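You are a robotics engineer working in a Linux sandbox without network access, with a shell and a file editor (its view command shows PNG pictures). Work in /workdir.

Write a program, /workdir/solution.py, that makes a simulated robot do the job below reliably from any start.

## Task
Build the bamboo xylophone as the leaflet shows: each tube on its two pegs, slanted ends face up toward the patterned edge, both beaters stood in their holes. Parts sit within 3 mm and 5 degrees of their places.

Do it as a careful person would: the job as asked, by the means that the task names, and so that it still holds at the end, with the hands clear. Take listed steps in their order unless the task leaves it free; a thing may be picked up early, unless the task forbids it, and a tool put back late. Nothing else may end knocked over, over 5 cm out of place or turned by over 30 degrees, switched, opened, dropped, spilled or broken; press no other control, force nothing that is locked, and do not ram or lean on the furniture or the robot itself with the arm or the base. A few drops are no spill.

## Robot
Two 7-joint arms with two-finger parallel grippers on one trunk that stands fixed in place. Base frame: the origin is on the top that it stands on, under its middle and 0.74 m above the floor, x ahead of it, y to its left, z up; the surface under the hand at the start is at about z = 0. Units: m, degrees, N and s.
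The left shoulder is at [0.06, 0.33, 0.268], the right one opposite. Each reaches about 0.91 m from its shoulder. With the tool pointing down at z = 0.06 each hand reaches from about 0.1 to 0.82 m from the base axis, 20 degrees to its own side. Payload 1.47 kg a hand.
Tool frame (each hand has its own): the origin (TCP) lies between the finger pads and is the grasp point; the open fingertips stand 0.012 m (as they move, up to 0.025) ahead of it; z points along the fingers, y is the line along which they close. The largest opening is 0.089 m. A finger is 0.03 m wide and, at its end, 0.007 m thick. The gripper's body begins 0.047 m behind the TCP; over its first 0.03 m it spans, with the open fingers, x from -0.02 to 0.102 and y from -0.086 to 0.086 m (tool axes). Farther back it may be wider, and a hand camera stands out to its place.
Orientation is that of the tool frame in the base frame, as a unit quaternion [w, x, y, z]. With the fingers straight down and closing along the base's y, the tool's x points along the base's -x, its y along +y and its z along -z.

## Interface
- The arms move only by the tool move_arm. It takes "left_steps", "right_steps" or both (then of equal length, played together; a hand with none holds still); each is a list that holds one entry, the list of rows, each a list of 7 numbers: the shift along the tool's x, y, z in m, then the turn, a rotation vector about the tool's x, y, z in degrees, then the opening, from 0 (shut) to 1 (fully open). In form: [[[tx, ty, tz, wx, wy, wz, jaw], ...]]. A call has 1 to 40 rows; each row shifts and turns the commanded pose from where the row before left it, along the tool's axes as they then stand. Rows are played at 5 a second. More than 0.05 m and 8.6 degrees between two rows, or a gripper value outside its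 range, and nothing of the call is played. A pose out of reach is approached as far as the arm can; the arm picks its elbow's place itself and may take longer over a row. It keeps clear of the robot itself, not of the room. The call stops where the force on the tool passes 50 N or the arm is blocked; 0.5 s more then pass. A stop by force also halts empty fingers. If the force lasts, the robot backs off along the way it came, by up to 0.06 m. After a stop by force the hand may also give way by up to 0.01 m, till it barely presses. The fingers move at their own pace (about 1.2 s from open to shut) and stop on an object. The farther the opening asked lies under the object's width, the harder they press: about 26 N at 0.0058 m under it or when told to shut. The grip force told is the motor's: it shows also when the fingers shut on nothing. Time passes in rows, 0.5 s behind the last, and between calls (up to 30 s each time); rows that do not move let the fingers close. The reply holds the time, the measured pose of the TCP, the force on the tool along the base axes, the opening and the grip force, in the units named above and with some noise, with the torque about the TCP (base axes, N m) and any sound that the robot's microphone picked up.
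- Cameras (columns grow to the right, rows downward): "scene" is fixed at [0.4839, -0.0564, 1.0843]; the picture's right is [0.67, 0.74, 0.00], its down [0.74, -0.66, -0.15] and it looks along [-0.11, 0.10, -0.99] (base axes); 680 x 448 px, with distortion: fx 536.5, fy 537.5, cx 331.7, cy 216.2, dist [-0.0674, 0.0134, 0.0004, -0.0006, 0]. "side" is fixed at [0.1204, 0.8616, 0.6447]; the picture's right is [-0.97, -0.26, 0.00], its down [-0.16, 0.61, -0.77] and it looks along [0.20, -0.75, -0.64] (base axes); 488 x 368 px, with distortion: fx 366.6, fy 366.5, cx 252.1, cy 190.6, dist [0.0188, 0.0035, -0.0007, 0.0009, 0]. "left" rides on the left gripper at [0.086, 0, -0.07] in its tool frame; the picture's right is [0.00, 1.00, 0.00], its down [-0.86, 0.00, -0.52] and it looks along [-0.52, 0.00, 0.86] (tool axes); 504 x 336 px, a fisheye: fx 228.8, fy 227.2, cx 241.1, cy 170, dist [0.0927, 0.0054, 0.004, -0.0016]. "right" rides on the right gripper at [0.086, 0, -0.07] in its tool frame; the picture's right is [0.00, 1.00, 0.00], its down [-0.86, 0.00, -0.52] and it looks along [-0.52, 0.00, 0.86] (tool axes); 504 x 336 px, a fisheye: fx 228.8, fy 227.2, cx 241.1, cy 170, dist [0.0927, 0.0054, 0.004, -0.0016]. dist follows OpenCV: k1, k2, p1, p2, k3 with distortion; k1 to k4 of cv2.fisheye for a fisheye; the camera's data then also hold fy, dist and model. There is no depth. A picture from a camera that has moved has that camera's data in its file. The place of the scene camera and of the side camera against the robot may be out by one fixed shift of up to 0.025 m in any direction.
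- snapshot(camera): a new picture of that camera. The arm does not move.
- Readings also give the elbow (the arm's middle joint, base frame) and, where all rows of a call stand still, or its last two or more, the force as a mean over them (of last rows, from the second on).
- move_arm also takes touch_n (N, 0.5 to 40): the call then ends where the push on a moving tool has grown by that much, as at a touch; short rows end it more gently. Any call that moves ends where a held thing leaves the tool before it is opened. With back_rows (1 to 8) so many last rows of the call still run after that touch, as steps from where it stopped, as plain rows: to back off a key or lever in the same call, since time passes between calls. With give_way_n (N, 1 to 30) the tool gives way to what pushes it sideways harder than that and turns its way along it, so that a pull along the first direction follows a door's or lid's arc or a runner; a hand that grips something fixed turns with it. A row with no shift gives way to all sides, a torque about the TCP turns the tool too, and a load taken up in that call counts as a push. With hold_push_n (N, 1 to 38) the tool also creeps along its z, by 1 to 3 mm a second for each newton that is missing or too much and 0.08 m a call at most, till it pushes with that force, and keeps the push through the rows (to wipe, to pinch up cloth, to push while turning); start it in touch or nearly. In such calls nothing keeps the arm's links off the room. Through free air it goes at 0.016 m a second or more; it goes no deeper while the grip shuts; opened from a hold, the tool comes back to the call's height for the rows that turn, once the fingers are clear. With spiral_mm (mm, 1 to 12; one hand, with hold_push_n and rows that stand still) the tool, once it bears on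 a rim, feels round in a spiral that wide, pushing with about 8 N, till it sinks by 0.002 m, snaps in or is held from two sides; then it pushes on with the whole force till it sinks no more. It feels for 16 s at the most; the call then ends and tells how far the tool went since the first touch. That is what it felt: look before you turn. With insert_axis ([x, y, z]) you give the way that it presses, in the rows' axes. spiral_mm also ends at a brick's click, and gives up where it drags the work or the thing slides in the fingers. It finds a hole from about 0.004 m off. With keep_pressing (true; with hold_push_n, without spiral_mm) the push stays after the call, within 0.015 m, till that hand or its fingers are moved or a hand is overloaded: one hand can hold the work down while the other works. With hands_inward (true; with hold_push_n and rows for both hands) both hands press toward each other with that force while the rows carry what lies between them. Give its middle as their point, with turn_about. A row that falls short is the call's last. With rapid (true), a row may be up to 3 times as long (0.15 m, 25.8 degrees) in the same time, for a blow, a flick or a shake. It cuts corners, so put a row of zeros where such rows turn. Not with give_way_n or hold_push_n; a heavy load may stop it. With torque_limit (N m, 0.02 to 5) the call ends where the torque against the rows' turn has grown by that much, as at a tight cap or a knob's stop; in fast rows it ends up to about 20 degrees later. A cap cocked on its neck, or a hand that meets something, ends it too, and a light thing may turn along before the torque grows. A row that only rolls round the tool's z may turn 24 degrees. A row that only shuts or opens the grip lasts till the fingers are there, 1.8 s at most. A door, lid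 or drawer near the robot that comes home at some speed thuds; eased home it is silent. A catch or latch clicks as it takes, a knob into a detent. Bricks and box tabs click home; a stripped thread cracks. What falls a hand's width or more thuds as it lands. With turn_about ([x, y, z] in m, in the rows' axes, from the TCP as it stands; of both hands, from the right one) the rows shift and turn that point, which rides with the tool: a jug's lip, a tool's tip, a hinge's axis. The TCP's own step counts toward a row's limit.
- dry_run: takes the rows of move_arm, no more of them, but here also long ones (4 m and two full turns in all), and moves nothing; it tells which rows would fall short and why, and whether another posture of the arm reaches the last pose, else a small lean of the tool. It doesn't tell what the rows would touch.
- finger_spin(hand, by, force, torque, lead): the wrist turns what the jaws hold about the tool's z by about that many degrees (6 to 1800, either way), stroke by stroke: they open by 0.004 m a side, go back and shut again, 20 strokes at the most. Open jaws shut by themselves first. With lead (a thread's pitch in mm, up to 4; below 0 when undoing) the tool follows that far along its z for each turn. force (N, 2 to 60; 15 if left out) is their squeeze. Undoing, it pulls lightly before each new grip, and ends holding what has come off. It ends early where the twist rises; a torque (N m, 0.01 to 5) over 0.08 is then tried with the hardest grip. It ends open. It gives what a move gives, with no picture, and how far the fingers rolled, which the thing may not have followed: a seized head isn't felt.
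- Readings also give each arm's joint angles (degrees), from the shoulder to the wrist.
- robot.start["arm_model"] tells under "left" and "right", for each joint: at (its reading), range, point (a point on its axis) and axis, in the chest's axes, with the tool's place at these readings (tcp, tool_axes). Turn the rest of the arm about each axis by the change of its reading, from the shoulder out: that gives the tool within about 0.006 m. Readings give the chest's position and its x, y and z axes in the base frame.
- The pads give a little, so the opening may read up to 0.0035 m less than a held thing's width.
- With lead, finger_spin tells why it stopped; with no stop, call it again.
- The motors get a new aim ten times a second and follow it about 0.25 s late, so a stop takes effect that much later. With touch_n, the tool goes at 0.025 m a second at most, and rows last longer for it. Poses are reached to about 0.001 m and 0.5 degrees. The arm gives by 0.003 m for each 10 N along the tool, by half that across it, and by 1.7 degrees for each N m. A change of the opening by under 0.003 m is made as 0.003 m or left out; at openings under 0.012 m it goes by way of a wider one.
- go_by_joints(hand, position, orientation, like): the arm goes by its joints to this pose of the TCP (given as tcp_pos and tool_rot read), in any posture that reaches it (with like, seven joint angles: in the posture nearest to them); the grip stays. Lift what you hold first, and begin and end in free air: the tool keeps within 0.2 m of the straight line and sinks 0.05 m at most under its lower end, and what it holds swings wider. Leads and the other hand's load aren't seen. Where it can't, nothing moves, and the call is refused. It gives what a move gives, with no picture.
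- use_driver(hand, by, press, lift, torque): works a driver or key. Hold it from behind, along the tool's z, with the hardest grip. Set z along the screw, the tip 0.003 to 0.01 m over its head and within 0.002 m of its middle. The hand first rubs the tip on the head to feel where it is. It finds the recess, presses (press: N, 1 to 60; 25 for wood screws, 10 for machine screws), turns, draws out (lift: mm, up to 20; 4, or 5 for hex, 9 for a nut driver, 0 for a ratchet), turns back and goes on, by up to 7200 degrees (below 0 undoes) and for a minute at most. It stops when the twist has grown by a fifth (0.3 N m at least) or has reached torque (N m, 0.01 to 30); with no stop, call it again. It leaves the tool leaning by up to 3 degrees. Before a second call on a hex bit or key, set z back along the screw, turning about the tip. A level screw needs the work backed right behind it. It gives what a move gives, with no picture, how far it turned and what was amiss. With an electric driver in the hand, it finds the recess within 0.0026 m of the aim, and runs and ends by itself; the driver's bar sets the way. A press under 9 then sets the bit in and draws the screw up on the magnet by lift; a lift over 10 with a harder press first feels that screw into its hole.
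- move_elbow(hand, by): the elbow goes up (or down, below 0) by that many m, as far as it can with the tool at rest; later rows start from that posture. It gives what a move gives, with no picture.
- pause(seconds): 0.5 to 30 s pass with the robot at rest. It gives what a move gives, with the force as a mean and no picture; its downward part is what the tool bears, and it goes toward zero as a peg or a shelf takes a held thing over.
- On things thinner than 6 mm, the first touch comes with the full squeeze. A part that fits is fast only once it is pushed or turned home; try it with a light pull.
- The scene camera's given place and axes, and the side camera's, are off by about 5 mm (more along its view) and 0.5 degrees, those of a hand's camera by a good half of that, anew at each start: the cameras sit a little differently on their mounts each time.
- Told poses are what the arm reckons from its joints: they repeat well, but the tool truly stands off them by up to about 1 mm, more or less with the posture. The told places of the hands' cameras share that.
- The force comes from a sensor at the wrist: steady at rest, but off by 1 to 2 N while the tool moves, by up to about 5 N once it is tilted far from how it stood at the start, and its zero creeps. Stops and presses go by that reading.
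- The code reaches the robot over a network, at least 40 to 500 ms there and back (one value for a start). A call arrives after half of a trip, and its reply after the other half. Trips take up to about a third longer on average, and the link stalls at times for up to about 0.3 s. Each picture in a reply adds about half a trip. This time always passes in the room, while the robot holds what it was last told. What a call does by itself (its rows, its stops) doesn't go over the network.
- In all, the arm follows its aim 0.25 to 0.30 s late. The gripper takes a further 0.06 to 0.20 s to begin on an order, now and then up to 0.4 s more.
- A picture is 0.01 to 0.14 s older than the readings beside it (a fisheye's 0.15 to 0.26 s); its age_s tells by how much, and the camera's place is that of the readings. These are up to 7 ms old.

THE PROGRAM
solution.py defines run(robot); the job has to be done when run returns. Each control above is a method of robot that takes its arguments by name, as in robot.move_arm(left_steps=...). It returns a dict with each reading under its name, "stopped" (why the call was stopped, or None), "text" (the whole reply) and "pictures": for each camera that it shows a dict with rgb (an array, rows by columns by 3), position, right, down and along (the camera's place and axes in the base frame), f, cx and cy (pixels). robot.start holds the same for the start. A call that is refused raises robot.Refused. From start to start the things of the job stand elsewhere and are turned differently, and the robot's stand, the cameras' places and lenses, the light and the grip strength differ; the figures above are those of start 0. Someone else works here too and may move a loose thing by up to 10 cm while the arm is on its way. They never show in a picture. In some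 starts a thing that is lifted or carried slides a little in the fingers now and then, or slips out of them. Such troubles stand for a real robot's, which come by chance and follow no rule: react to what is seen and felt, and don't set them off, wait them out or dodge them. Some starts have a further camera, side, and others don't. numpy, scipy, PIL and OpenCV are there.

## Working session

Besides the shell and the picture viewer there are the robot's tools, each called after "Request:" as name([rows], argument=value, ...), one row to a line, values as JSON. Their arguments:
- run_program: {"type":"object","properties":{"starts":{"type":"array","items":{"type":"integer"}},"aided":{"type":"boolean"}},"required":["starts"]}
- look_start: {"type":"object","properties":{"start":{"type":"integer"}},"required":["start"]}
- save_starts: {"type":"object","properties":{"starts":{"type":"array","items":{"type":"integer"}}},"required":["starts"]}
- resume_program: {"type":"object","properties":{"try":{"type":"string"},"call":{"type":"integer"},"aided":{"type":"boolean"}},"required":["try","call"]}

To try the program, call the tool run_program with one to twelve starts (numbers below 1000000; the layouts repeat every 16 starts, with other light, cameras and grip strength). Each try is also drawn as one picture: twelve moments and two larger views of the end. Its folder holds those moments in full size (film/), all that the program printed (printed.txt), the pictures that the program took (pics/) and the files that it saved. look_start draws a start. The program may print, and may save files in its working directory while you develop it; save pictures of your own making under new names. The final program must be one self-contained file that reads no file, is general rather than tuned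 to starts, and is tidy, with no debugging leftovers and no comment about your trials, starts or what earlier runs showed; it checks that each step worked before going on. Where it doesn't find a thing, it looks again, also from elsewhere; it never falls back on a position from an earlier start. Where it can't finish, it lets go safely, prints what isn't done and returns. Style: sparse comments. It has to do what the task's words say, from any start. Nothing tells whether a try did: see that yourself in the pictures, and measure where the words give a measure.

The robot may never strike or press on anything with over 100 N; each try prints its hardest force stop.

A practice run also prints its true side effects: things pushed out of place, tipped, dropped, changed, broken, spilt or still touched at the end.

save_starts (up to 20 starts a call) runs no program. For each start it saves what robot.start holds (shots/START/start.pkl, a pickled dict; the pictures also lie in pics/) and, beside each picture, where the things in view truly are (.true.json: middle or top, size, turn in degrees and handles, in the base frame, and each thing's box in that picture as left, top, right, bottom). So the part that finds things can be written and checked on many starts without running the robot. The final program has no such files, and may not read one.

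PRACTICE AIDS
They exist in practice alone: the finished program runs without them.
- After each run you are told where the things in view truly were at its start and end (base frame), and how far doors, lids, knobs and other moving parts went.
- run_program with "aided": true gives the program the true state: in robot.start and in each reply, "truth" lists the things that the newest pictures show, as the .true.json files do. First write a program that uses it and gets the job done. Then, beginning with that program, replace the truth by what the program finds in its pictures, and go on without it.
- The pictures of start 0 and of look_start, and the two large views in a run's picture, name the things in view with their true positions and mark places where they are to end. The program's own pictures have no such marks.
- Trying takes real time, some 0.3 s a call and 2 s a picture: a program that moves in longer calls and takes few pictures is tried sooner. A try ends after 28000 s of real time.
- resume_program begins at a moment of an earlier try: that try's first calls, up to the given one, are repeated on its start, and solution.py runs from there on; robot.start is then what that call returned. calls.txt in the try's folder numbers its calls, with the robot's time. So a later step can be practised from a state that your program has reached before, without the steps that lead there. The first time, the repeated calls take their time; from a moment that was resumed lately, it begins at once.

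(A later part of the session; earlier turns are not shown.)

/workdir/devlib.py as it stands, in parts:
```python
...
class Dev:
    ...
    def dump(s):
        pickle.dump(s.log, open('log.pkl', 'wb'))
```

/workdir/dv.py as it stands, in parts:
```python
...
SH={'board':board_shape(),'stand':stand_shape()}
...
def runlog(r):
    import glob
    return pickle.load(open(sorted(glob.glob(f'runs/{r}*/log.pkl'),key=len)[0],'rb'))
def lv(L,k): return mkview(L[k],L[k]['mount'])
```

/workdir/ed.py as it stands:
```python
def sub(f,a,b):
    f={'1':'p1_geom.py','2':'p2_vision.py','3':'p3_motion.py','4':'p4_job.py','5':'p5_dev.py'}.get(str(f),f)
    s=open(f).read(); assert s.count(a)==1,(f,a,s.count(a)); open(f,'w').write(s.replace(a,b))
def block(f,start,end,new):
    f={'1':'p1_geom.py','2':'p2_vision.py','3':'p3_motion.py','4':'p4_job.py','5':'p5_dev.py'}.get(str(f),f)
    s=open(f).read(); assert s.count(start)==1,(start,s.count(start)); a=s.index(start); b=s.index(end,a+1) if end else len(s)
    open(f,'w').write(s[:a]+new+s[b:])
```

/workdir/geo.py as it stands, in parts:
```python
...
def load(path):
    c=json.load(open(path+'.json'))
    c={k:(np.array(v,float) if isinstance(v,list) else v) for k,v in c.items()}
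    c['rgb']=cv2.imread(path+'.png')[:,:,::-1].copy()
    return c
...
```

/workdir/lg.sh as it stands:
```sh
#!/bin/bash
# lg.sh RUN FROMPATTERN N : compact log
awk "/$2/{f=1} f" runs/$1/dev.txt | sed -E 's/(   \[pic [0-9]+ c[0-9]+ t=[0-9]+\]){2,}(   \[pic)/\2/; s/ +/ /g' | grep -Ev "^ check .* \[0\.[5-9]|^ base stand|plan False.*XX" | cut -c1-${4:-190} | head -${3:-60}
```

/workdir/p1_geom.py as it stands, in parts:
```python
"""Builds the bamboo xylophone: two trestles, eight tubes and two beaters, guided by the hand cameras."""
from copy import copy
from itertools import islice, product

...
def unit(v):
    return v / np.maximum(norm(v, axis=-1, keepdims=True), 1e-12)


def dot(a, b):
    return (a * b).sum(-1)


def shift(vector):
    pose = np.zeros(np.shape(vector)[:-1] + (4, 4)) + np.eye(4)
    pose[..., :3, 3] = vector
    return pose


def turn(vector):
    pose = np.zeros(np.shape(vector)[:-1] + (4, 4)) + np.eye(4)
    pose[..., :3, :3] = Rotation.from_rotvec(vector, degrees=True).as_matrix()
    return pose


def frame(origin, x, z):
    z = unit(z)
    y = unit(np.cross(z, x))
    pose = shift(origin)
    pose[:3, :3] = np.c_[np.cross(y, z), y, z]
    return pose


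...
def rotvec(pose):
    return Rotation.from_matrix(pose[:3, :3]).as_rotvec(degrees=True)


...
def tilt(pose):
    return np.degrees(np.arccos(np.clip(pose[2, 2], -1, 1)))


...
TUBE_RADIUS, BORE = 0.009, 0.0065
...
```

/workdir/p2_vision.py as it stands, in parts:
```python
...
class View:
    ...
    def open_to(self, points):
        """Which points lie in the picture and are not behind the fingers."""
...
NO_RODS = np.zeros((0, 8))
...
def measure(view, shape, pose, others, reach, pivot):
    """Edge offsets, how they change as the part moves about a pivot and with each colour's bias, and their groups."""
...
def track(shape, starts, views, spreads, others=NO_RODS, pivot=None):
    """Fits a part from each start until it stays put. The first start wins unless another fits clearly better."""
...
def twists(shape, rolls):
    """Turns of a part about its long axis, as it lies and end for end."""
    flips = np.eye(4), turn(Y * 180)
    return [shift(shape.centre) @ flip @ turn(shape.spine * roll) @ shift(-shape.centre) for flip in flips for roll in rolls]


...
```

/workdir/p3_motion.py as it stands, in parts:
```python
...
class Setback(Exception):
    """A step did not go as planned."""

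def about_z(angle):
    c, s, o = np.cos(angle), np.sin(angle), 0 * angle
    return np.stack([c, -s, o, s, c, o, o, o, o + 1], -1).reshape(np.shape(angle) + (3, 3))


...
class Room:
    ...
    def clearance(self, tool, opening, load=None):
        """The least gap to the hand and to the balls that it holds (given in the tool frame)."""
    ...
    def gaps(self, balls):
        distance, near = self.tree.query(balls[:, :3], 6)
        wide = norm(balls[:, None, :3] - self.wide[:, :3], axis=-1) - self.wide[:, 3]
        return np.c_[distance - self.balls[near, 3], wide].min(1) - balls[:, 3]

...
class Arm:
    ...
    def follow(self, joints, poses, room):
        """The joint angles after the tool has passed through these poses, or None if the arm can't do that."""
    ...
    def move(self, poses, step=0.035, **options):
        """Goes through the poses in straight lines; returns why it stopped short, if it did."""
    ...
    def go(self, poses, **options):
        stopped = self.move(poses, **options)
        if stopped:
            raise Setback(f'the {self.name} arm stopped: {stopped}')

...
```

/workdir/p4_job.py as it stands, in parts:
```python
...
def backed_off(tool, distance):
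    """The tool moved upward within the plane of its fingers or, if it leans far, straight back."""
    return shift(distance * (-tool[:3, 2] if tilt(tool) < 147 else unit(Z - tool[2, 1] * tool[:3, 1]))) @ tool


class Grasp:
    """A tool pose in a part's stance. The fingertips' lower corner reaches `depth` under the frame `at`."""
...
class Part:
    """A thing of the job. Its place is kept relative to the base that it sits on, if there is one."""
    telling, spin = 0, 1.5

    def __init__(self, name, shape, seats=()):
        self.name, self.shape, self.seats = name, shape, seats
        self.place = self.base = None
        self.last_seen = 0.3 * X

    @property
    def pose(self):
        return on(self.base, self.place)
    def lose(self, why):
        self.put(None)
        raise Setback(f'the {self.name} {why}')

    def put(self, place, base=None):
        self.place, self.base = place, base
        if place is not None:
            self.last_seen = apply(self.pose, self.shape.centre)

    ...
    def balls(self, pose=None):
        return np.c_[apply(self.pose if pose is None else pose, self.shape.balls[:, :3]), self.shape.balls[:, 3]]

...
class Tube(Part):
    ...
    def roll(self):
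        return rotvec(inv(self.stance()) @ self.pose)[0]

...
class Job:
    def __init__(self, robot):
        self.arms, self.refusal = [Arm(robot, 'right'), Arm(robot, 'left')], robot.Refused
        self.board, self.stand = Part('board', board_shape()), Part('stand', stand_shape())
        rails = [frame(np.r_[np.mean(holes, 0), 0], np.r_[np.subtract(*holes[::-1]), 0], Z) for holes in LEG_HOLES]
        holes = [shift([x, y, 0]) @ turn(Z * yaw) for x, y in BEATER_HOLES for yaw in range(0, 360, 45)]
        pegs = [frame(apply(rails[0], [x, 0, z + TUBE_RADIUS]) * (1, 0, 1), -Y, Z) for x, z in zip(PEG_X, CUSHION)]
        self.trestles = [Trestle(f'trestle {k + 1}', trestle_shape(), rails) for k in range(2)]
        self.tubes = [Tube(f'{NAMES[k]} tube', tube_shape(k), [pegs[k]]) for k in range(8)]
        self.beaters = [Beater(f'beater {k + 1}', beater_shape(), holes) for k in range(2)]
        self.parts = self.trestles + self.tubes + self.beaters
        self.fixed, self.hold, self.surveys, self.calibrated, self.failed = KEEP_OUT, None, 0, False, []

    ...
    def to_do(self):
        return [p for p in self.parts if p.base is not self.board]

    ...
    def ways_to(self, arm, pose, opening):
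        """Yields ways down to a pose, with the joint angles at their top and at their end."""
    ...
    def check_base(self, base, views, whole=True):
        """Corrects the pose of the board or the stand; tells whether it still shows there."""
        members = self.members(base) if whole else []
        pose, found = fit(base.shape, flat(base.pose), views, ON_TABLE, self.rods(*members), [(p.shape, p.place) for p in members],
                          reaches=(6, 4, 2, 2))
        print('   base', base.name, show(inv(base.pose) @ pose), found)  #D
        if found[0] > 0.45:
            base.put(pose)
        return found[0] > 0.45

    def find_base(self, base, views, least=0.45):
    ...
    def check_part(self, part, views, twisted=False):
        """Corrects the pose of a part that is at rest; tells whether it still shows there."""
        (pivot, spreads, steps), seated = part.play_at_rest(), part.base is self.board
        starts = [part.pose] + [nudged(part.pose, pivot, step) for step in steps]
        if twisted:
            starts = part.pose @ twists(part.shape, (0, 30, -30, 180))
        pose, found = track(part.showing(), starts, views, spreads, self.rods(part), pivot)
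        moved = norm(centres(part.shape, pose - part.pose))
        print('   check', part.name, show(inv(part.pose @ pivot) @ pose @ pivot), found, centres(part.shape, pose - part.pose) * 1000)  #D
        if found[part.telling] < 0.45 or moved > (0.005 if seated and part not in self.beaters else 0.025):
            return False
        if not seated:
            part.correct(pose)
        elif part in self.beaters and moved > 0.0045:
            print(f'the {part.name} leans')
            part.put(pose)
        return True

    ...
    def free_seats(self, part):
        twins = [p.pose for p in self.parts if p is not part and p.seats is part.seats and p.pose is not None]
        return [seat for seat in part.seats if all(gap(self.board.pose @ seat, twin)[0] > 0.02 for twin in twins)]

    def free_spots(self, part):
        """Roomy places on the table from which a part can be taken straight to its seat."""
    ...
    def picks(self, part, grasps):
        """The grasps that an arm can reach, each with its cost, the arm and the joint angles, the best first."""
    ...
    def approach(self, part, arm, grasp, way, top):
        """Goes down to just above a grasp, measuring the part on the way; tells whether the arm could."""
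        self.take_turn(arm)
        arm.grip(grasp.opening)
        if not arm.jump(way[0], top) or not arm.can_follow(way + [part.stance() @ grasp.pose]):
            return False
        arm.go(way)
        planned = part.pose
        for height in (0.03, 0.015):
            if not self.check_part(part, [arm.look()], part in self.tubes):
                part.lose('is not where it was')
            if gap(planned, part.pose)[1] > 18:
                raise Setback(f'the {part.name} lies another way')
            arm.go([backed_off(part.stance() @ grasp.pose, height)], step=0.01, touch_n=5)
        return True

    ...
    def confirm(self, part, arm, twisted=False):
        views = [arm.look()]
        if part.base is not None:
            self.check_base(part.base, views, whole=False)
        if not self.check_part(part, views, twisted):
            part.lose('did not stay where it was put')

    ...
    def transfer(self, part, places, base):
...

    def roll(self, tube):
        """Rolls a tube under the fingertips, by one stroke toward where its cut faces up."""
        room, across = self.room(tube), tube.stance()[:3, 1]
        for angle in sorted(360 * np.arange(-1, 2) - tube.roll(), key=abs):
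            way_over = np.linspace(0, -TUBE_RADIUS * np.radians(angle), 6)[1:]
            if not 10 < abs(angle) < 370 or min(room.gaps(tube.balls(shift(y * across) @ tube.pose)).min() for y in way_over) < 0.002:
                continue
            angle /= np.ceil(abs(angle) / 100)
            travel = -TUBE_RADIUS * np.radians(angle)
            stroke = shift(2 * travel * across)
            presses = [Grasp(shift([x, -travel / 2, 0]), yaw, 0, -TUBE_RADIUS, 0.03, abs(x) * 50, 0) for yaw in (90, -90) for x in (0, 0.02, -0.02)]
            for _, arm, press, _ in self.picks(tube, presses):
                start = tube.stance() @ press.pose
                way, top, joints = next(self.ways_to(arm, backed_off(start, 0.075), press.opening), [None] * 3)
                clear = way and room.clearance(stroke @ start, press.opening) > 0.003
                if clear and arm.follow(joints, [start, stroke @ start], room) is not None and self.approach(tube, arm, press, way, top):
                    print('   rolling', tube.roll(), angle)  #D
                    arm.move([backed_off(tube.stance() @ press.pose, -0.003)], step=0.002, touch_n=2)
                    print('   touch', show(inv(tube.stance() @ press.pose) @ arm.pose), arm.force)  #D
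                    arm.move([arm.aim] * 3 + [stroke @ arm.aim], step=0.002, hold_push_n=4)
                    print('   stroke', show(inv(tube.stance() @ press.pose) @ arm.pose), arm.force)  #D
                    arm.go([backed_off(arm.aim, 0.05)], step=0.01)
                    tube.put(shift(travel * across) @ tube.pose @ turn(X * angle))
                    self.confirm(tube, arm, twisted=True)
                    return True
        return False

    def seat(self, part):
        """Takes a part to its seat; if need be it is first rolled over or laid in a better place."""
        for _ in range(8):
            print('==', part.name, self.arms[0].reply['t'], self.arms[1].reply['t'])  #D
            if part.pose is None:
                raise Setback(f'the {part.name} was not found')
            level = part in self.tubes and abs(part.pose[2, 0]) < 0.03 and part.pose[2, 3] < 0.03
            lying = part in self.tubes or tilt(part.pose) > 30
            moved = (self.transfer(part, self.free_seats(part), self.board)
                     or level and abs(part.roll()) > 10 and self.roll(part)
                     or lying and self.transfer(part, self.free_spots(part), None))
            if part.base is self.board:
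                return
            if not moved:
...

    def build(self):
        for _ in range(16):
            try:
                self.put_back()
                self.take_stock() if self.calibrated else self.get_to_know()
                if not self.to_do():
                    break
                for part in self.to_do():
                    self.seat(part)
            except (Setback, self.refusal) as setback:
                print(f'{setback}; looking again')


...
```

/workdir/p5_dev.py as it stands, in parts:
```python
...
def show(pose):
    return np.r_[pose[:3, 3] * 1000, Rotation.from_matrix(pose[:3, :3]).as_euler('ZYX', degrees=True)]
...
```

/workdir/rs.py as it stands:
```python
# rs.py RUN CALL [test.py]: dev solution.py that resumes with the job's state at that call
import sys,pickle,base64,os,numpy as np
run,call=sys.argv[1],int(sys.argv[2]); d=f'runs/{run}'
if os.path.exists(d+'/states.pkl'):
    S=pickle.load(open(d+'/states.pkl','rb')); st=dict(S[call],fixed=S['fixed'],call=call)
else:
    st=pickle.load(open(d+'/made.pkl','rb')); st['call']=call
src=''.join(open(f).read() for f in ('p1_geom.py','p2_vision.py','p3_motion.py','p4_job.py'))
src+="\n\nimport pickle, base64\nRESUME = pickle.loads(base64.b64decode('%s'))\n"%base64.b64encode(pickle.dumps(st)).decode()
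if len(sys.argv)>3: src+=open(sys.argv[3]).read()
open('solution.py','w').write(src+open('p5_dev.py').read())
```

```bash
cd /workdir && for r in 0 2 6; do echo start $r; grep -B5 "lies another" runs/028_start$r/dev.txt | sed -E 's/ +/ /g' | grep -v "^ off\|^ stroke\|^ touch" | cut -c1-150 | head -32; done
```

```text
start 0
 [pic 204 c923 t=1439] check teal tube [ 0.22 15.34 -0.27 0. 0.04 11.6 ] [0.92 0. 0.49] [ 0.11 15.34 -0.26]
== teal tube 1439.3 1363.5
 options 68 48
 plan True right [ 0. -0. 19.3 -0. 0. 180. ] 0.64 [73.1 18.61 -1.78 69.69 0.14 91.56 71. ] [ 34.63 12.44 3.51 116.98 -4.77 46.42 -55.05] height 0.19
 [pic 205 c930 t=1450] check teal tube [-0.41 0.21 -0.51 -0.34 0.26 84.57] [0.92 0. 0.9 ] [-0.41 0.21 -0.51]
the teal tube lies another way; looking again
--
== teal tube 1514.2 1489.0
 options 0 0
 options 2 44
 plan False right [ -41.55 -7.14 24.92 -4.22 -14.41 -163.47] 11.1 [ 86.15 0.61 -5.78 100.05 -16.29 61.01 86. ] [ 79.83 26.51 -7.78 117.17 -21.18 18.21
 [pic 215 c975 t=1526] check teal tube [-0.16 -1.11 -3.18 -1.57 2.36 66.79] [0.94 0. 0.79] [ 0.03 -1.11 -3.19]
the teal tube lies another way; looking again
--
 [pic 252 c1133 t=1769] check teal tube [ -0.82 -13.94 -2.38 -1.06 1.69 47.63] [0.96 0. 0.55] [ -0.64 -13.95 -2.39]
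== teal tube 1769.0 1721.0
 options 0 0
 [pic 253 c1140 t=1777] check teal tube [ 0.24 1.66 2.57 1.06 -1.54 -138.11] [0.92 0.69 0.9 ] [0.3 1.66 2.57]
the teal tube lies another way; looking again
--
== teal tube 1836.8 1811.7
 options 0 0
 options 50 1015
 plan False right [ 6.55 -7.14 24.92 -175.78 -14.41 163.47] 3.78 [ 61.23 8.82 3.26 86.75 16.87 76.29 -124. ] [ 55.89 34.19 6.79 99.96 25.74 42.3 -139.
 [pic 263 c1185 t=1850] check teal tube [-0.71 -2.66 -4.66 -3.18 2.61 20.12] [0.92 0. 0.85] [-0.21 -2.67 -4.7 ]
the teal tube lies another way; looking again
--
 candidate teal tube 0.94 [ 261.24 253.11 10.71 -179.37 -0.07 -10.22]
 [pic 286 c1277 t=1993] [pic 287 c1280 t=1996] [pic 288 c1286 t=2004] [pic 289 c1289 t=2008] located teal tube 0.95 [262.18 253. 8.62 0.01 -0.44 -96.3
== teal tube 1967.1 2008.0
 options 0 0
 [pic 290 c1298 t=2028] check teal tube [ -0.28 -0.71 0.36 0.46 -0.11 -175.35] [0.93 0.46 0.9 ] [-0.28 -0.71 0.36]
start 2
 candidate teal tube 0.95 [390.94 113.37 12.19 45.27 2.76 1.8 ]
 [pic 88 c410 t=668] [pic 89 c413 t=672] [pic 90 c419 t=680] [pic 91 c422 t=684] located teal tube 0.97 [ 390.45 112. 8.89 -134.63 -0.16 95.64] tilt 9
== teal tube 638.5 683.8
 options 0 0
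 [pic 92 c431 t=704] check teal tube [ -0.37 -0.82 -0.08 0.13 -0.06 175.9 ] [0.92 0.74 0.43] [-0.33 0.84 -0.08]
the teal tube lies another way; looking again
--
 check beater 2 [ 0. 0. 0. 0. -0.06 -0. ] [0.8 0.94 0. ] [-0.01 0.11 0. ]
== teal tube 726.5 743.4
 options 0 0
 [pic 101 c466 t=762] check teal tube [-0.03 -0.59 -0.5 0.01 -0.1 3.82] [0.92 0.51 0.43] [-0.4 0.43 -0.5 ]
 [pic 102 c469 t=766] check teal tube [ 0.18 -0.16 0.07 -0.13 -0.04 178.99] [0.94 0.77 0.7 ] [-0.24 -0.02 0.07]
the teal tube lies another way; looking again
--
 [pic 191 c869 t=1413] check teal tube [ 0.37 -12.2 -0.7 0.24 0.51 -70.04] [0.92 0. 0.86] [-8.89 8.37 -0.7 ]
== teal tube 1413.0 1387.3
 options 0 0
 [pic 192 c876 t=1421] check teal tube [ -0.07 -0.15 0.18 0.12 0.15 -14.6 ] [0.93 0.51 0.82] [-0.06 0.15 0.18]
 [pic 193 c879 t=1425] check teal tube [ 0.08 -0.41 0.46 -0.33 -0.41 -4.7 ] [0.94 0.89 0.74] [-0.35 0.23 0.46]
the teal tube lies another way; looking again
--
 candidate teal tube 0.91 [ 392.43 111.84 19.79 -135.41 6.48 171.68]
 [pic 211 c949 t=1533] [pic 212 c952 t=1536] [pic 213 c958 t=1545] [pic 214 c961 t=1549] located teal tube 0.96 [ 389.92 112.77 9.74 -135.04 -0.26 -92
== teal tube 1513.6 1548.8
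 options 0 0
 [pic 215 c970 t=1568] check teal tube [ -0.16 -0.46 -0.65 -0.03 0.08 -175.58] [0.92 0.57 0.87] [-0.21 0.43 -0.65]
the teal tube lies another way; looking again
--
 [pic 226 c1014 t=1638] check teal tube [ -0.74 -11.46 -1.71 0.51 0.69 -64.8 ] [0.94 0. 0.77] [-7.56 8.64 -1.71]
== teal tube 1638.1 1612.9
 options 0 0
 [pic 227 c1021 t=1646] check teal tube [ -0.02 -0.29 0.45 -0.24 0.03 -21.16] [0.92 0.66 0.77] [-0.19 0.21 0.45]
start 6
 [pic 153 c732 t=1076] check orange tube [ -0.89 6.04 -1.53 -1.15 1.27 -75.99] [0.94 0.29 0.63] [-3.69 -4.87 -1.53]
== orange tube 979.3 1075.8
 options 0 0
 [pic 154 c739 t=1087] check orange tube [ 0.03 1.69 1.49 0.38 -1.07 -60.68] [0.97 0.91 0.48] [-1.27 -1.13 1.49]
the orange tube lies another way; looking again
--
 check beater 1 [-0. 0. 0. -0. 0.19 -0.17] [0.82 0.89 0. ] [ 0.33 -0.3 -0.01]
 check beater 2 [-0. 0. 0. -0. 0.17 -0.14] [0.86 0.95 0. ] [ 0.27 -0.28 -0.01]
== orange tube 1109.8 1123.5
 options 0 0
 [pic 161 c768 t=1139] check orange tube [ 0.74 -0.71 -0.26 -0.22 -0.28 176.23] [0.96 0.91 0.73] [-0. 1.02 -0.26]
the orange tube lies another way; looking again
--
 [pic 178 c844 t=1256] check orange tube [-0.87 6.01 -0.04 -1.09 0.05 44.69] [0.95 0.91 0.68] [-3.76 -4.77 -0.05]
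== orange tube 1168.4 1255.8
 options 0 0
 [pic 179 c851 t=1267] check orange tube [-0.28 -0.63 0.07 0.74 -0.22 22.05] [0.89 0. 0.66] [0.65 0.22 0.07]
the orange tube lies another way; looking again
--
 check beater 1 [-0. -0. 0. 0. -0.21 -0.25] [0.81 0.92 0. ] [ 0.4 0.41 -0.01]
 check beater 2 [ 0. -0. 0. 0. -0. -0.25] [0.86 0.88 0. ] [ 0.44 0.05 -0.01]
== orange tube 1293.4 1310.2
 options 0 0
 [pic 188 c886 t=1322] check orange tube [ 0.35 -1.88 0.46 -179.35 0.72 85.02] [0.85 0.49 0.43] [1.15 1.53 0.46]
the orange tube lies another way; looking again
--
 check beater 1 [-0. 0. 0. -0. 0.1 -0.16] [0.8 0.88 0. ] [ 0.31 -0.15 -0.01]
 check beater 2 [-0. 0. 0. -0. 0.05 -0.1 ] [0.86 0.84 0. ] [ 0.19 -0.06 -0.01]
== orange tube 1344.7 1358.2
 options 0 0
 [pic 195 c915 t=1374] check orange tube [ -0.55 0.71 -0.09 -179.73 0.42 -86.16] [0.97 0.91 0.69] [ 0.15 0.89 -0.08]
the orange tube lies another way; looking again
```

```bash
cd /workdir && ./lg.sh 028_start4 "DROP green" 50; ./lg.sh 028_start4 "DROP blue" 30
```

```text
DROP green tube at 0.96 z 0.163
 off [-103.53 -22.11 -10.79 31.59 0.19 -0.14] the held thing left the tool
the right arm stopped: the held thing left the tool; looking again
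 [pic 97 c450 t=695]the green tube slipped out
 [pic 105 c478 t=735] base board [-0.5 -0.92 0.52 -0.06 -0. 0.01] [0.77 0.48 0.57]
 found stand 0.71 [ 369.45 -505.55 0.79 -89.63 0.14 0.02] [0.44 0.96 0.02] [0.44 0.96 0.02] [0.43 0. 0.15]
 found stand 0.71 [ 369.45 -505.55 0.79 -89.63 0.14 0.02] [0.44 0.96 0.02] [0.44 0.96 0.02] [0.43 0. 0.15]
 found stand 0.71 [ 369.45 -505.55 0.79 -89.63 0.14 0.02] [0.44 0.96 0.02] [0.44 0.96 0.02] [0.43 0. 0.15]
 candidate green tube 0.94 [ 391.2 -357. 12.61 -5.66 0.66 -1.42]
 [pic 109 c495 t=766] located green tube 0.83 [ 391. -356.16 9.65 174.98 -0.34 45.07] tilt 45 [0.97 0.59 0.78]
== green tube 766.5 745.7
 options 0 0
 options 8 102
 plan False left [ 47.65 -7.45 25.96 9.04 28.73 -161.68] 8.12 [ 82.36 -2.43 -5.19 106.52 -29.25 55.2 -91. ] [ 91.17 45.7 -19.15 80.7 -7.91 81.47 -8.33] height 0.17
 [pic 110 c504 t=789] check green tube [ 1.35 1.06 0.09 -0.26 -0.13 0.79] [0.83 0.54 0.93] [-1.44 -0.94 0.1 ]
 [pic 111 c507 t=793] check green tube [ 0.39 0.18 -0.05 0.03 0.08 -1.49] [0.72 0.79 0.93] [-0.4 -0.15 -0.05]
 at pick [-0.56 -0.21 0.14 0.18 0.1 -0.04] [0. 0.1 0.3]
 gripped 0.0187 [-0.4 0.6 0.8] [-0.71 -0.36 -0.33 0.18 0.1 -0.04]
 [pic 112 c514 t=802] held [ 0.7 -0. -0.49 0.33 -0.41 -3.49] [0.4 0. 0.91] 0.0187
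 dry run: left hand would fall short: row 2, 3, 4, 5, 6, 7, 8 (row 2: the arm would meet the other arm; short by 0.069 m and 6.0 degrees; no clear posture reaches the last pose from here; it
 dry run: left hand would fall short: row 7, 8, 9 (row 7: the arm would meet the other arm; short by 0.015 m and 6.0 degrees; no clear posture reaches the last pose from here; it does with t
 dry run: left hand would fall short: row 13, 14 (row 13: the arm would meet the other arm; short by 0.024 m and 2.0 degrees; no clear posture reaches the last pose from here; it does with t
there is no way to carry the green tube; looking again
 [pic 113 c519 t=804] held [-3.97 0.4 2.53 1.8 -8.98 0.15] [0.45 0.68 0.14] 0.0187
 [pic 114 c523 t=808] held [ 3.18 -0.5 -3.1 -1.79 9.29 -0.79] [0.4 0. 0.93] 0.0187
 laid [-0.8 -0.39 0.8 0.07 0.73 0.31] [0.1 0.4 0.2]
 [pic 115 c528 t=816] check green tube [-0.94 -0.54 0.8 0.34 0.57 0.2 ] [0.85 0.54 0.93] [1.01 0.44 0.78]
 off [-2.62 0.14 1.06 -0.08 0.47 0.11] None
 [pic 121 c551 t=854] base board [ 0.11 0.48 0.15 -0.06 0.01 0.01] [0.77 0.46 0.54]
 found stand 0.76 [ 369.45 -505.06 -0.14 -89.74 0.14 0.01] [0.45 0.93 0.24] [0.45 0.93 0.24] [0.53 0. 0. ]
== green tube 839.3 853.6
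 options 0 0
 options 8 98
 plan False left [ 47.65 -7.45 25.96 -170.96 -28.73 161.68] 8.27 [ 80.8 -2.44 -3.67 106.57 -29.27 55.13 89. ] [ 71.75 14.36 -2.75 130.93 -127.79 -1.69 156.78] height 0.17
 dry run: left hand would fall short: row 2 (row 2: the arm would meet the other arm; short by 0.023 m and 0.0 degrees; another posture of the arm reaches the last pose)
the green tube cannot be taken to its seat from where it lies; looking again
 [pic 129 c581 t=910] base board [ 0.49 -0.43 -0.19 0.07 -0. -0. ] [0.78 0.48 0.59]
 check beater 1 [ 0. 0. 0. 0. -0.23 -0.19] [0.47 0.84 0. ] [ 0.33 0.4 -0. ]
 candidate green tube 0.93 [ 393.16 -357.76 10.54 -4.76 0.16 174.66]
 [pic 133 c598 t=940] located green tube 0.81 [ 391.83 -356.57 9.71 174.99 -0.17 45.91] tilt 46 [0.95 0.55 0.63]
== green tube 940.4 919.7
 options 0 0
 options 8 98
 plan False left [ 47.65 -7.45 25.96 -170.96 -28.73 161.68] 8.57 [ 78.46 -2.46 -1.37 106.63 -29.27 55.06 89. ] [ 75.93 14.7 -6.56 130. -131.09 -2.58 161.12] height 0.07
 dry run: left hand would fall short: row 2 (row 2: the arm would meet the other arm; short by 0.009 m and 0.0 degrees; another posture of the arm reaches the last pose)
the green tube cannot be taken to its seat from where it lies; looking again
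 [pic 141 c631 t=1002] base board [-0.71 0.15 0.19 -0.07 -0. -0.01] [0.79 0.55 0.54]
 found stand 0.7 [ 368.49 -505.42 0.11 -89.82 0.17 -0.02] [0.43 0.96 0.02] [0.43 0.96 0.02] [0.43 0. 0. ]
 found stand 0.7 [ 368.49 -505.42 0.11 -89.82 0.17 -0.02] [0.43 0.96 0.02] [0.43 0.96 0.02] [0.43 0. 0. ]
 found stand 0.69 [ 368.49 -505.42 0.11 -89.82 0.17 -0.02] [0.43 0.96 0.02] [0.43 0.96 0.02] [0.43 0. 0. ]
DROP blue tube at 0.36 z 0.114
 off [ -31.6 -136.51 25.34 36.42 0.27 -0.35] the held thing left the tool
the left arm stopped: the held thing left the tool; looking again
 [pic 50 c233 t=351]the blue tube slipped out
 [pic 56 c257 t=392] base board [-0.54 0.42 0.44 -0.27 -0.03 -0. ] [0.75 0.45 0.58]
 found stand 0.81 [ 369.65 -505.75 -0.09 -90.19 0.17 -0.15] [0.44 0.94 0.11] [0.44 0.94 0.11] [0.55 0. 0. ]
 found stand 0.81 [ 369.66 -505.75 -0.08 -90.19 0.17 -0.15] [0.44 0.94 0.11] [0.44 0.94 0.11] [0.55 0. 0. ]
 found stand 0.81 [ 369.66 -505.76 -0.08 -90.18 0.17 -0.15] [0.44 0.94 0.11] [0.44 0.94 0.11] [0.55 0. 0. ]
 candidate blue tube 0.92 [ 251.31 -172.76 13.77 45.73 -3.52 -163.6 ]
 [pic 60 c274 t=423] located blue tube 0.97 [ 252.23 -170.88 10.1 -134.92 -0.29 46.32] tilt 46 [0.94 0.56 0.84]
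== blue tube 423.0 401.5
 options 0 0
 [pic 61 c283 t=444] check blue tube [ 1.05 0.53 -1.41 0.45 -0.4 1.06] [0.94 0. 0.88] [-0.37 -1.12 -1.41]
 [pic 62 c286 t=448] check blue tube [-0.09 0.22 -0.3 -0.29 0.12 1.69] [0.96 0. 0.86] [ 0.22 -0.1 -0.3 ]
 rolling 49.06781538849482 -46.32176831059736
 off [ 0.68 -0.39 -4.31 -0.1 0.03 0.2 ] stopped in row 10 (left hand): the force on the tool changed by as much as was asked; the commanded pose now lies on the row's line, as far along as t
 touch [ 0.68 -0.39 -1.31 -0.1 0.03 0.2 ] [-0.1 0.3 0.7]
 stroke [14.68 0.1 -1.51 -0.1 -0.02 0.31] [-0.1 0.9 3.3]
 [pic 63 c292 t=458] check blue tube [-0.24 -1.34 -0.11 0.44 -0.26 -5.16] [0.96 0.91 0.89] [-0.78 1.11 -0.11]
== blue tube 433.6 458.0
 options 48 40
 plan True left [ 0. -0. 19.3 -0. 0. 180. ] 0.07 [ 68.89 14.18 -0.57 75.88 0.89 89.6 -66. ] [ 63.64 34.69 -7.49 84.63 3.24 59.01 -55.1 ] height 0.14
 off [-0.75 -1.59 1.29 -0.11 0.04 -0.11] None
 [pic 64 c299 t=468] check blue tube [ 0.26 1.04 0.37 -0.48 0.37 2.82] [0.92 0.91 0.93] [ 0.57 -0.91 0.37]
 [pic 65 c302 t=472] check blue tube [ 0.36 0.1 0.37 -0.09 0.11 -0.63] [0.91 0.91 0.93] [-0.18 -0.33 0.38]
 at pick [-0.54 -0.56 0.43 -0.19 0.02 -0.03] [ 0. 0.1 -0.2]
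 gripped 0.018 [ 0. -0.1 0. ] [-0.61 -0.63 0.33 0.07 -0.08 0.02]
 [pic 66 c309 t=481] held [ 0.05 -0.39 0.01 -0.05 -0.05 -0.24] [0.93 0.91 0.89] 0.018
 [pic 67 c313 t=486] held [-0.39 0.04 0.37 -0.01 0.25 0.64] [0.93 0.89 0.91] 0.018
 base board [ 0.52 -0.86 0.03 0.06 0.1 -0.09] [0.77 0.6 0.69]
```

```bash
cd /workdir && cat dv.py; cat pv.py; nproc
```

```text
import pickle, numpy as np, cv2
exec(open('p1_geom.py').read()); exec(open('p2_vision.py').read())
from geo import save, sheet, gam
np.set_printoptions(precision=2,suppress=True,linewidth=170)
def mkview(p,mount=np.eye(4)):
    h=p['name']; T=shift(p['pose'][h][0]); T[:3,:3]=p['pose'][h][1]
    if norm(mount[:3,3])<0.05: mount=inv(T)@frame(p['position'],p['right'],np.array(p['along']))@mount
    return View(p,T,p['width'][h],mount)
def show(pose): return np.r_[pose[:3,3]*1000,Rotation.from_matrix(pose[:3,:3]).as_euler('ZYX',degrees=True)]
def draw(v,items,s=3,others=NO_RODS,crop=True,mask=False):
    im=gam(np.clip(v.rgb*130,0,255).astype(np.uint8))
    if mask: im=(im*(0.6+0.4*v.mask[...,None])).astype(np.uint8)
    im=cv2.resize(im,None,fx=s,fy=s,interpolation=cv2.INTER_CUBIC); U=[]
    for sh,pose in items:
        P,N,C,G=v.outline(sh,pose,others)
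        if not len(P): continue
        off,px=v.edges(P,N,C,2)
        u,w=v.project(P); u=(u+.5)*s-.5; w=(w+.5)*s-.5; U.append(np.c_[u,w])
        for a,b,o in zip(u,w,off):
            cv2.circle(im,(int(round(a)),int(round(b))),1,(255,0,0) if np.isnan(o) else (0,255,0) if abs(o)<0.9 else (0,0,255),-1)
    if crop and U:
        U=np.vstack(U); a=np.maximum(U.min(0)-25,0).astype(int); b=(U.max(0)+25).astype(int); im=im[a[1]:b[1],a[0]:b[0]]
    return np.ascontiguousarray(im)
SH={'board':board_shape(),'stand':stand_shape()}
for k in range(2): SH[f'trestle {k+1}']=trestle_shape(); SH[f'beater {k+1}']=beater_shape()
for k in range(8): SH[f'{NAMES[k]} tube']=tube_shape(k)
def runlog(r):
    import glob
    return pickle.load(open(sorted(glob.glob(f'runs/{r}*/log.pkl'),key=len)[0],'rb'))
def lv(L,k): return mkview(L[k],L[k]['mount'])
# pv.py run scale cols pic[:names[:from]] ...
from dv import *
import sys
L=runlog(sys.argv[1]); s=float(sys.argv[2]); ims=[]
for a in sys.argv[4:]:
    a=a.split(':'); k=int(a[0]); v=lv(L,k); P=L[min(int(a[2]) if len(a)>2 else k+1,len(L)-1)]['parts']
    names=[n for n in P if len(a)>1 and any(x and x in n for x in a[1].split(','))]
    im=draw(v,[(SH[n],P[n]) for n in names if P[n] is not None],s=s,crop=False); cv2.putText(im,str(k),(5,20),0,0.7,(0,255,255),2); ims.append(im)
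sheet(ims,'o',cols=int(sys.argv[3]))
2
```

```bash
cd /workdir && cat > e42.py <<'E'
from dv import *
import sys
from multiprocessing import Pool
cases=[('028_start0','teal',83,199),('028_start0','teal',201,290),('028_start2','teal',73,131),('028_start2','teal',170,279),('028_start6','orange',114,335),('028_start4','green',97,147),('028_start1','purple',52,66)]
def job(case):
    run,name,a,b=case; L=runlog(run); sh=SH[name+' tube']; out=[]; ref=None
    for k in range(a,min(b,len(L)-1)):
        t=[t for t in L[k]['truth'] if t['name'].startswith(name)]
        P=[L[j]['parts'][name+' tube'] for j in range(k+1,min(k+14,len(L))) if L[j]['parts'][name+' tube'] is not None]
        if not t or not P or t[0]['centre'][2]>0.012: continue
        v=lv(L,k); c=np.array(t[0]['centre'])
        if norm(v.eye-c)>0.3 or not v.open_to(c[None])[0]: continue
        ax=unit(P[0][:3,0]*(1,1,0))
        if ref is None: ref=ax
        ax=ax*np.sign(dot(ax,ref)); st=frame(c,ax,Z); res=[]
        if len(out)>=22: break
        for tw in twists(sh,range(0,360,45)):
            pose=st@tw
            pivot=inv(pose)@frame(c,pose[:3,0],Z)
            pose,found=track(sh,[pose],[v],(4,4,0.6,8,0.4,3),NO_RODS,pivot)
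            off,_,_,g=measure(v,sh,pose,NO_RODS,2,pose)
            ok=abs(np.nan_to_num(off,nan=9))<0.9
            flip=dot(pose[:3,0],ax)<0; roll=rotvec(inv(frame(c,pose[:3,0],Z))@pose)[0]
            res.append((flip,roll,*found,*[ok[g==j].sum() for j in range(3)],*[(g==j).sum() for j in range(3)]))
        out.append((k,norm(v.eye-c),np.array(res,float)))
    return out
with Pool(2) as p: R=p.map(job,cases)
pickle.dump((cases,R),open('roll.pkl','wb'))
E
time python3 e42.py && cat > e43.py <<'E'
import pickle,numpy as np
np.set_printoptions(precision=2,suppress=True,linewidth=170)
cases,R=pickle.load(open('roll.pkl','rb'))
wrap=lambda a:(a+180)%360-180
S={'now':lambda r:r[:,2]*(1+r[:,4])+r[:,3],'w3':lambda r:r[:,2]*(1+3*r[:,4])+r[:,3],'w5':lambda r:r[:,2]*(1+5*r[:,4])+r[:,3],'end':lambda r:r[:,2]*r[:,4],
 'll':lambda r:(r[:,5:8]-2*(r[:,8:11]-r[:,5:8]))@[0.1,1,1],'ll3':lambda r:(r[:,5:8]-3*(r[:,8:11]-r[:,5:8]))@[0.1,.5,1],'ll1':lambda r:(r[:,5:8]-1*(r[:,8:11]-r[:,5:8]))@[0.1,.5,1]}
for case,out in zip(cases,R):
    votes={}
    for k,d,r in out:
        b=r[np.argmax(S['w3'](r))]; key=(int(b[0]),int(wrap(45*round(b[1]/45)))); votes[key]=votes.get(key,0)+1
    T=max(votes,key=votes.get); print(case,len(out),votes)
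    for n,f in S.items():
        s=''
        for k,d,r in out:
            b=r[np.argmax(f(r))]; e=abs(wrap(b[1]-T[1]))
            s+='F' if b[0]!=T[0] else '.' if e<8 else 'o' if e<22 else 'X'
        print('  %4s'%n,s)
    print('      ',''.join(str(min(int(d*100/3),9)) for k,d,r in out))
E
python3 e43.py
```

```text
('028_start0', 'teal', 83, 199) 22 {(0, 90): 20, (0, 135): 2}
   now ..........X....X...o.X
    w3 ..........X....X...o.o
    w5 .....X....Xo...X...o.o
   end .X...Xo...Xo...Xo...Xo
    ll .X.X..o...XoXX.Xo....o
   ll3 .X.X.Xo...XoXX.Xo....o
   ll1 .X.X.Xo...Xo...Xo....o
       5655776557765577655776
('028_start0', 'teal', 201, 290) 22 {(0, 90): 21, (0, 135): 1}
   now ........o.....X.......
    w3 ........o.....X.......
    w5 ........o.............
   end .....o..o.............
    ll ........oXX...........
   ll3 ........o.............
   ll1 ........o.............
       5655665566578796556556
('028_start2', 'teal', 73, 131) 22 {(0, 90): 22}
   now ........o.............
    w3 ........o.............
    w5 ........o.............
   end ......X.oooXo.o.....X.
    ll .X....X.ooo.o.oX.XX..X
   ll3 .X....X.ooo.o.oX.XX...
   ll1 .X....X.ooo.o.o..XX...
       5656656776656556556567
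('028_start2', 'teal', 170, 279) 22 {(0, 90): 22}
   now ....o.................
    w3 ....o.................
    w5 ....o.X...............
   end .X..o.X..oXo..o....oo.
    ll .X..o.X..oXoX.o..X.oo.
   ll3 .X..o.X..oXoX.o..X.oo.
   ll1 .X..o.X..o.oX.o..X.oo.
       5656656776556565678665
('028_start6', 'orange', 114, 335) 22 {(0, 45): 21, (0, -90): 1}
   now ......................
    w3 .....................X
    w5 .....................X
   end .....X......X.....X..X
    ll ......................
   ll3 ......................
   ll1 ......................
       5655655655656655656655
('028_start4', 'green', 97, 147) 10 {(0, 45): 10}
   now ..........
    w3 ..........
    w5 .......X..
   end X......X..
    ll .X........
   ll3 XX........
   ll1 .X........
       8777667776
('028_start1', 'purple', 52, 66) 3 {(0, 45): 3}
   now ...
    w3 ...
    w5 ...
   end o..
    ll o..
   ll3 o..
   ll1 ...
       776
real	0m14.597s
user	0m25.756s
sys	0m0.771s
```

```bash
cd /workdir && for d in runs/02[3-8]_*; do grep -m1 -A0 "base stand" $d/dev.txt | sed -E 's/.*\] \[/[/' | tr '\n' ' '; done; echo; grep -h "base stand" runs/02[3-8]_*/dev.txt | sed -E 's/.*\] \[//' | awk '{print int($1*20)/20}' | sort -n | uniq -c | tr '\n' ';'; echo;  grep -h "base board" runs/02[3-8]_*/dev.txt | sed -E 's/.*\] \[//' | awk '{print int($1*20)/20}' | sort -n | uniq -c | tr '\n' ';'
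```

```text
[0.62 0.48 0.15] [0.64 0.48 0.21] [0.64 0.51 0.03] [0.64 0.47 0.47] [0.59 0.45 0.4 ] [0.58 0.47 0.45] [0.61 0.47 0.47] [0.61 0.44 0.51] [0.63 0.47 0.52] [0.59 0.53 0.48] [0.6  0.45 0.47] [0.61 0.49 0.48] [0.6  0.45 0.51] [0.58 0.53 0.49] [0.65 0.48 0.58] [0.64 0.49 0.44] [0.62 0.52 0.55] [0.6  0.47 0.49] [0.6  0.46 0.42] [0.58 0.49 0.45] 
      3 0.35;     10 0.4;     21 0.45;     23 0.5;      9 0.55;     14 0.6;      1 0.65;     20 0.95;
      3 0.35;     22 0.4;     12 0.5;     18 0.55;     10 0.6;     29 0.65;     65 0.7;    161 0.75;    274 0.8;    143 0.85;    149 0.9;     39 0.95;
```

```bash
cd /workdir && python3 - <<'E'
from ed import *
sub(1,"from copy import copy\n","from contextlib import suppress\nfrom copy import copy\n")
sub(3,'''def about_z(angle):''','''class Surprise(Exception):
    """A part lies another way than the plan took it to."""


def about_z(angle):''')
sub(4,"raise Setback(f'the {part.name} lies another way')","raise Surprise")
sub(4,"            starts = part.pose @ twists(part.shape, (0, 30, -30, 180))","            starts += list(part.stance() @ twists(part.shape, range(0, 360, 45)))")
block(4,"    def roll(self, tube):","    def build(self):",'''    def roll(self, tube):
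        """Rolls a tube by one stroke toward where its cut faces up. The fingers lean ahead, or it would only slide."""
        room, stance = self.room(tube), tube.stance()
        for angle in sorted(360 * np.arange(-1, 2) - tube.roll(), key=abs):
            way_over = np.linspace(0, -TUBE_RADIUS * np.radians(angle), 6)[1:, None] * stance[:3, 1]
            if not 10 < abs(angle) < 370 or min(room.gaps(tube.balls(pose)).min() for pose in shift(way_over) @ tube.pose) < 0.002:
                continue
            angle /= np.ceil(abs(angle) / 100)
            travel, leaning = -TUBE_RADIUS * np.radians(angle), turn(X * 18 * np.sign(angle))
            stroke = shift(travel * (stance + stance @ leaning)[:3, 1])
            presses = [Grasp(leaning @ shift([x, -travel / 2, 0]), yaw, 0, -TUBE_RADIUS, 0.03, abs(x) * 50, 0)
                       for yaw in (90, -90) for x in (0, 0.02, -0.02)]
            for _, arm, press, _ in self.picks(tube, presses):
                start = stance @ press.pose
                way, top, joints = next(self.ways_to(arm, backed_off(start, 0.075), press.opening), [None] * 3)
                clear = way and room.clearance(stroke @ start, press.opening) > 0.003
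                if clear and arm.follow(joints, [start, stroke @ start], room) is not None and self.approach(tube, arm, press, way, top):
                    print('   rolling', tube.roll(), angle)  #D
                    arm.move([backed_off(tube.stance() @ press.pose, -0.003)], step=0.002, touch_n=2)
                    print('   touch', show(inv(tube.stance() @ press.pose) @ arm.pose), arm.force)  #D
                    arm.move([arm.aim] * 3 + [stroke @ arm.aim], step=0.002, hold_push_n=3)
                    print('   stroke', show(inv(tube.stance() @ press.pose) @ arm.pose), arm.force)  #D
                    arm.go([backed_off(arm.aim, 0.05)], step=0.01)
                    tube.put(shift(travel * stance[:3, 1]) @ tube.pose @ turn(X * angle))
                    self.confirm(tube, arm, twisted=True)
                    return True
        return False

    def seat(self, part):
        """Takes a part to its seat; if need be it is first rolled over or laid in a better place."""
        for _ in range(12):
            print('==', part.name, self.arms[0].reply['t'], self.arms[1].reply['t'])  #D
            if part.pose is None:
                raise Setback(f'the {part.name} was not found')
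            level = part in self.tubes and abs(part.pose[2, 0]) < 0.03 and part.pose[2, 3] < 0.03
            lying = part in self.tubes or tilt(part.pose) > 30
            with suppress(Surprise):
                if not (self.transfer(part, self.free_seats(part), self.board)
                        or level and abs(part.roll()) > 10 and self.roll(part)
                        or lying and self.transfer(part, self.free_spots(part), None)):
                    break
            if part.base is self.board:
                return
        part.lose('cannot be taken to its seat from where it lies')

''')
sub(4,"        for _ in range(16):\n            try:","        for _ in range(24):\n            try:")
sub(4,"    telling, spin = 0, 1.5\n","    telling, spin, least = 0, 1.5, 0.45\n")
sub(4,"        rails = [frame(","        self.stand.least = 0.33\n        rails = [frame(")
sub(4,'''        if found[0] > 0.45:
            base.put(pose)
        return found[0] > 0.45
''','''        if found[0] > base.least:
            base.put(pose)
        return found[0] > base.least
''')
E
grep -n "least" p4_job.py; grep -n "pic 8[3-6] c" runs/028_start0/dev.txt | cut -c1-50;  grep -n "pic 11[3-7] c" runs/028_start6/dev.txt | cut -c1-50; grep -n "pic 7[3-6] c" runs/028_start2/dev.txt | cut -c1-50
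```

```text
47:    telling, spin, least = 0, 1.5, 0.45
199:        self.stand.least = 0.33
254:        least = min(0.008, room.clearance(pose, opening) - 0.001)
255:        for above in (0.06, 0.15, 0) if least > 0.002 or not strict else ():
258:            if all(room.clearance(p, opening) >= least for p in poses):
316:        if found[0] > base.least:
318:        return found[0] > base.least
320:    def find_base(self, base, views, least=0.45):
328:            if score > 0.3 and found[0] > least:
415:            if not self.find_base(base, every, least=0.2):
189:   [pic 83 c384 t=590]   check teal tube [ 0.4
192:   [pic 84 c391 t=600]   check teal tube [-0.8
193:   [pic 85 c394 t=603]   check teal tube [ 0.2
200:   [pic 86 c400 t=615]   check teal tube [-0.9
269:   [pic 113 c538 t=794]   held [-0.01 -0.04 -0
271:   [pic 114 c543 t=802]   check orange tube [ 
274:   [pic 115 c550 t=811]   check orange tube [-
275:   [pic 116 c553 t=815]   check orange tube [-
281:   [pic 117 c559 t=825]   check orange tube [-
164:   [pic 73 c343 t=558]   check teal tube [-0.0
167:   [pic 74 c352 t=575]   check teal tube [ 0.1
168:   [pic 75 c355 t=580]   check teal tube [ 0.1
175:   [pic 76 c361 t=591]   check teal tube [-0.2
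```

```bash
cd /workdir && python3 - <<'E'
from ed import *
sub(4,"def find_base(self, base, views, least=0.45):","def find_base(self, base, views, strictness=1):")
sub(4,"found[0] > least:","found[0] > strictness * base.least:")
sub(4,"every, least=0.2)","every, strictness=0.5)")
E
cat > t10.py <<'E'
def TEST(job):
    job.seat(job.to_do()[0])
    raise SystemExit
E
python3 rs.py 028_start0 385 t10.py
```

```text
(no output)
```

Request:
resume_program(try="028_start0", call=385, aided=true)

```text
start 0: the program ran to its end; ended at 667 s after 51 calls; force stops 0; side effects: none; picture: runs/029_start0/film.png
truly, at the start (base frame, m): xylophone board middle [0.464, -0.017, 0.009], turned -174.0 degrees; trestle middle [0.354, -0.297, 0.07], turned -86.0 degrees; beater middle [0.347, -0.172, 0.063], turned -86.0 degrees; trestle middle [0.402, -0.293, 0.07], turned -86.0 degrees; beater middle [0.395, -0.169, 0.063], turned -86.0 degrees; pink banded bamboo tube middle [0.368, 0.17, 0.009], turned 101.0 degrees; purple banded bamboo tube middle [0.216, -0.312, 0.009], turned 117.0 degrees; blue banded bamboo tube middle [0.171, 0.168, 0.009], turned -79.0 degrees; teal banded bamboo tube middle [0.29, 0.495, 0.009], turned -128.0 degrees; green banded bamboo tube middle [0.226, -0.169, 0.009], turned -143.0 degrees; yellow banded bamboo tube middle [0.166, -0.011, 0.009], turned -128.0 degrees; orange banded bamboo tube middle [0.313, 0.368, 0.009], turned -98.0 degrees; red banded bamboo tube middle [0.319, 0.316, 0.009], turned -87.0 degrees; lantern leaflet middle [0.551, -0.38, 0.133], turned 90.0 degrees; trestle stand middle [0.377, -0.282, 0.009], turned -86.0 degrees; grooved post middle [0.715, 0.175, 0.073], turned 90.0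 degrees
truly, at the end (base frame, m): xylophone board middle [0.465, -0.017, 0.009], turned -174.0 degrees; trestle middle [0.459, 0.023, 0.07], turned 179.0 degrees; beater middle [0.347, -0.172, 0.063], turned -86.0 degrees; trestle middle [0.468, -0.056, 0.07], turned -167.0 degrees; beater middle [0.395, -0.169, 0.063], turned -86.0 degrees; pink banded bamboo tube middle [0.562, -0.006, 0.066], turned -174.0 degrees; purple banded bamboo tube middle [0.535, -0.008, 0.074], turned -174.0 degrees; blue banded bamboo tube middle [0.507, -0.011, 0.082], turned -174.0 degrees; teal banded bamboo tube middle [0.478, -0.015, 0.09], turned -174.0 degrees; green banded bamboo tube middle [0.226, -0.169, 0.009], turned -143.0 degrees; yellow banded bamboo tube middle [0.166, -0.011, 0.009], turned -128.0 degrees; orange banded bamboo tube middle [0.313, 0.368, 0.009], turned -98.0 degrees; red banded bamboo tube middle [0.319, 0.316, 0.009], turned -87.0 degrees; lantern base middle [0.7, 0.0, 0.011], turned 90.0 degrees; spindle middle [0.715, 0.135, 0.047], turned 90.0 degrees; grooved post middle [0.715, 0.175, 0.073], turned 90.0 degrees

cpu 4 pics 10
```

```bash
cd /workdir; ./lg.sh 029_start0 "==" 14; python3 rs.py 028_start6 544 t10.py
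```

```text
== teal tube 591.6 591.6
 options 0 0
 [pic 0 c395 t=609] check teal tube [-0.74 0.85 -0.22 -0.03 -0.31 -7.52] [0.96 0.4 0.86] [-1.13 0.08 -0.22]
 [pic 1 c398 t=613] check teal tube [ 0.02 0.09 0.57 -0.03 -0.09 -5.95] [0.95 0.23 0.85] [-0.05 0.08 0.57]
 rolling 84.74093122086798 -98.21418569279825
 off [ 0.41 -0.75 -3.61 0.05 -0.13 -0.03] stopped in row 9 (right hand): the force on the tool changed by as much as was asked; the commanded pose now lies on the row's line, as far along as
 touch [-0.52 -0.75 -0.75 0.05 -0.13 -0.03] [ 0.8 -0.3 -0.1]
 stroke [-29.98 -0.64 -5.49 0.05 -0.13 -0.03] [ 0.2 -0.6 3.2]
 off [-0.32 1.16 1.61 -0. 0. -0. ] None
 [pic 2 c404 t=624] check teal tube [-0.1 -2.45 0.58 -0.1 -0.29 13.84] [0.97 0.91 0.92] [ 1.66 -1.81 0.58]
== teal tube 624.5 598.1
 options 40 40
 plan True right [ 0. -0. 19.3 -0. 0. 180. ] 0.37 [59.35 13.27 -0.5 77.14 -0. 89.11 14. ] [ 38.71 15.1 -1.86 112.19 0.37 52.41 -59.4 ] height 0.19
 [pic 3 c411 t=634] check teal tube [ 0.41 0.06 0.16 0.14 -0.02 -0.52] [0.92 0.91 0.93] [0.25 0.33 0.16]
```

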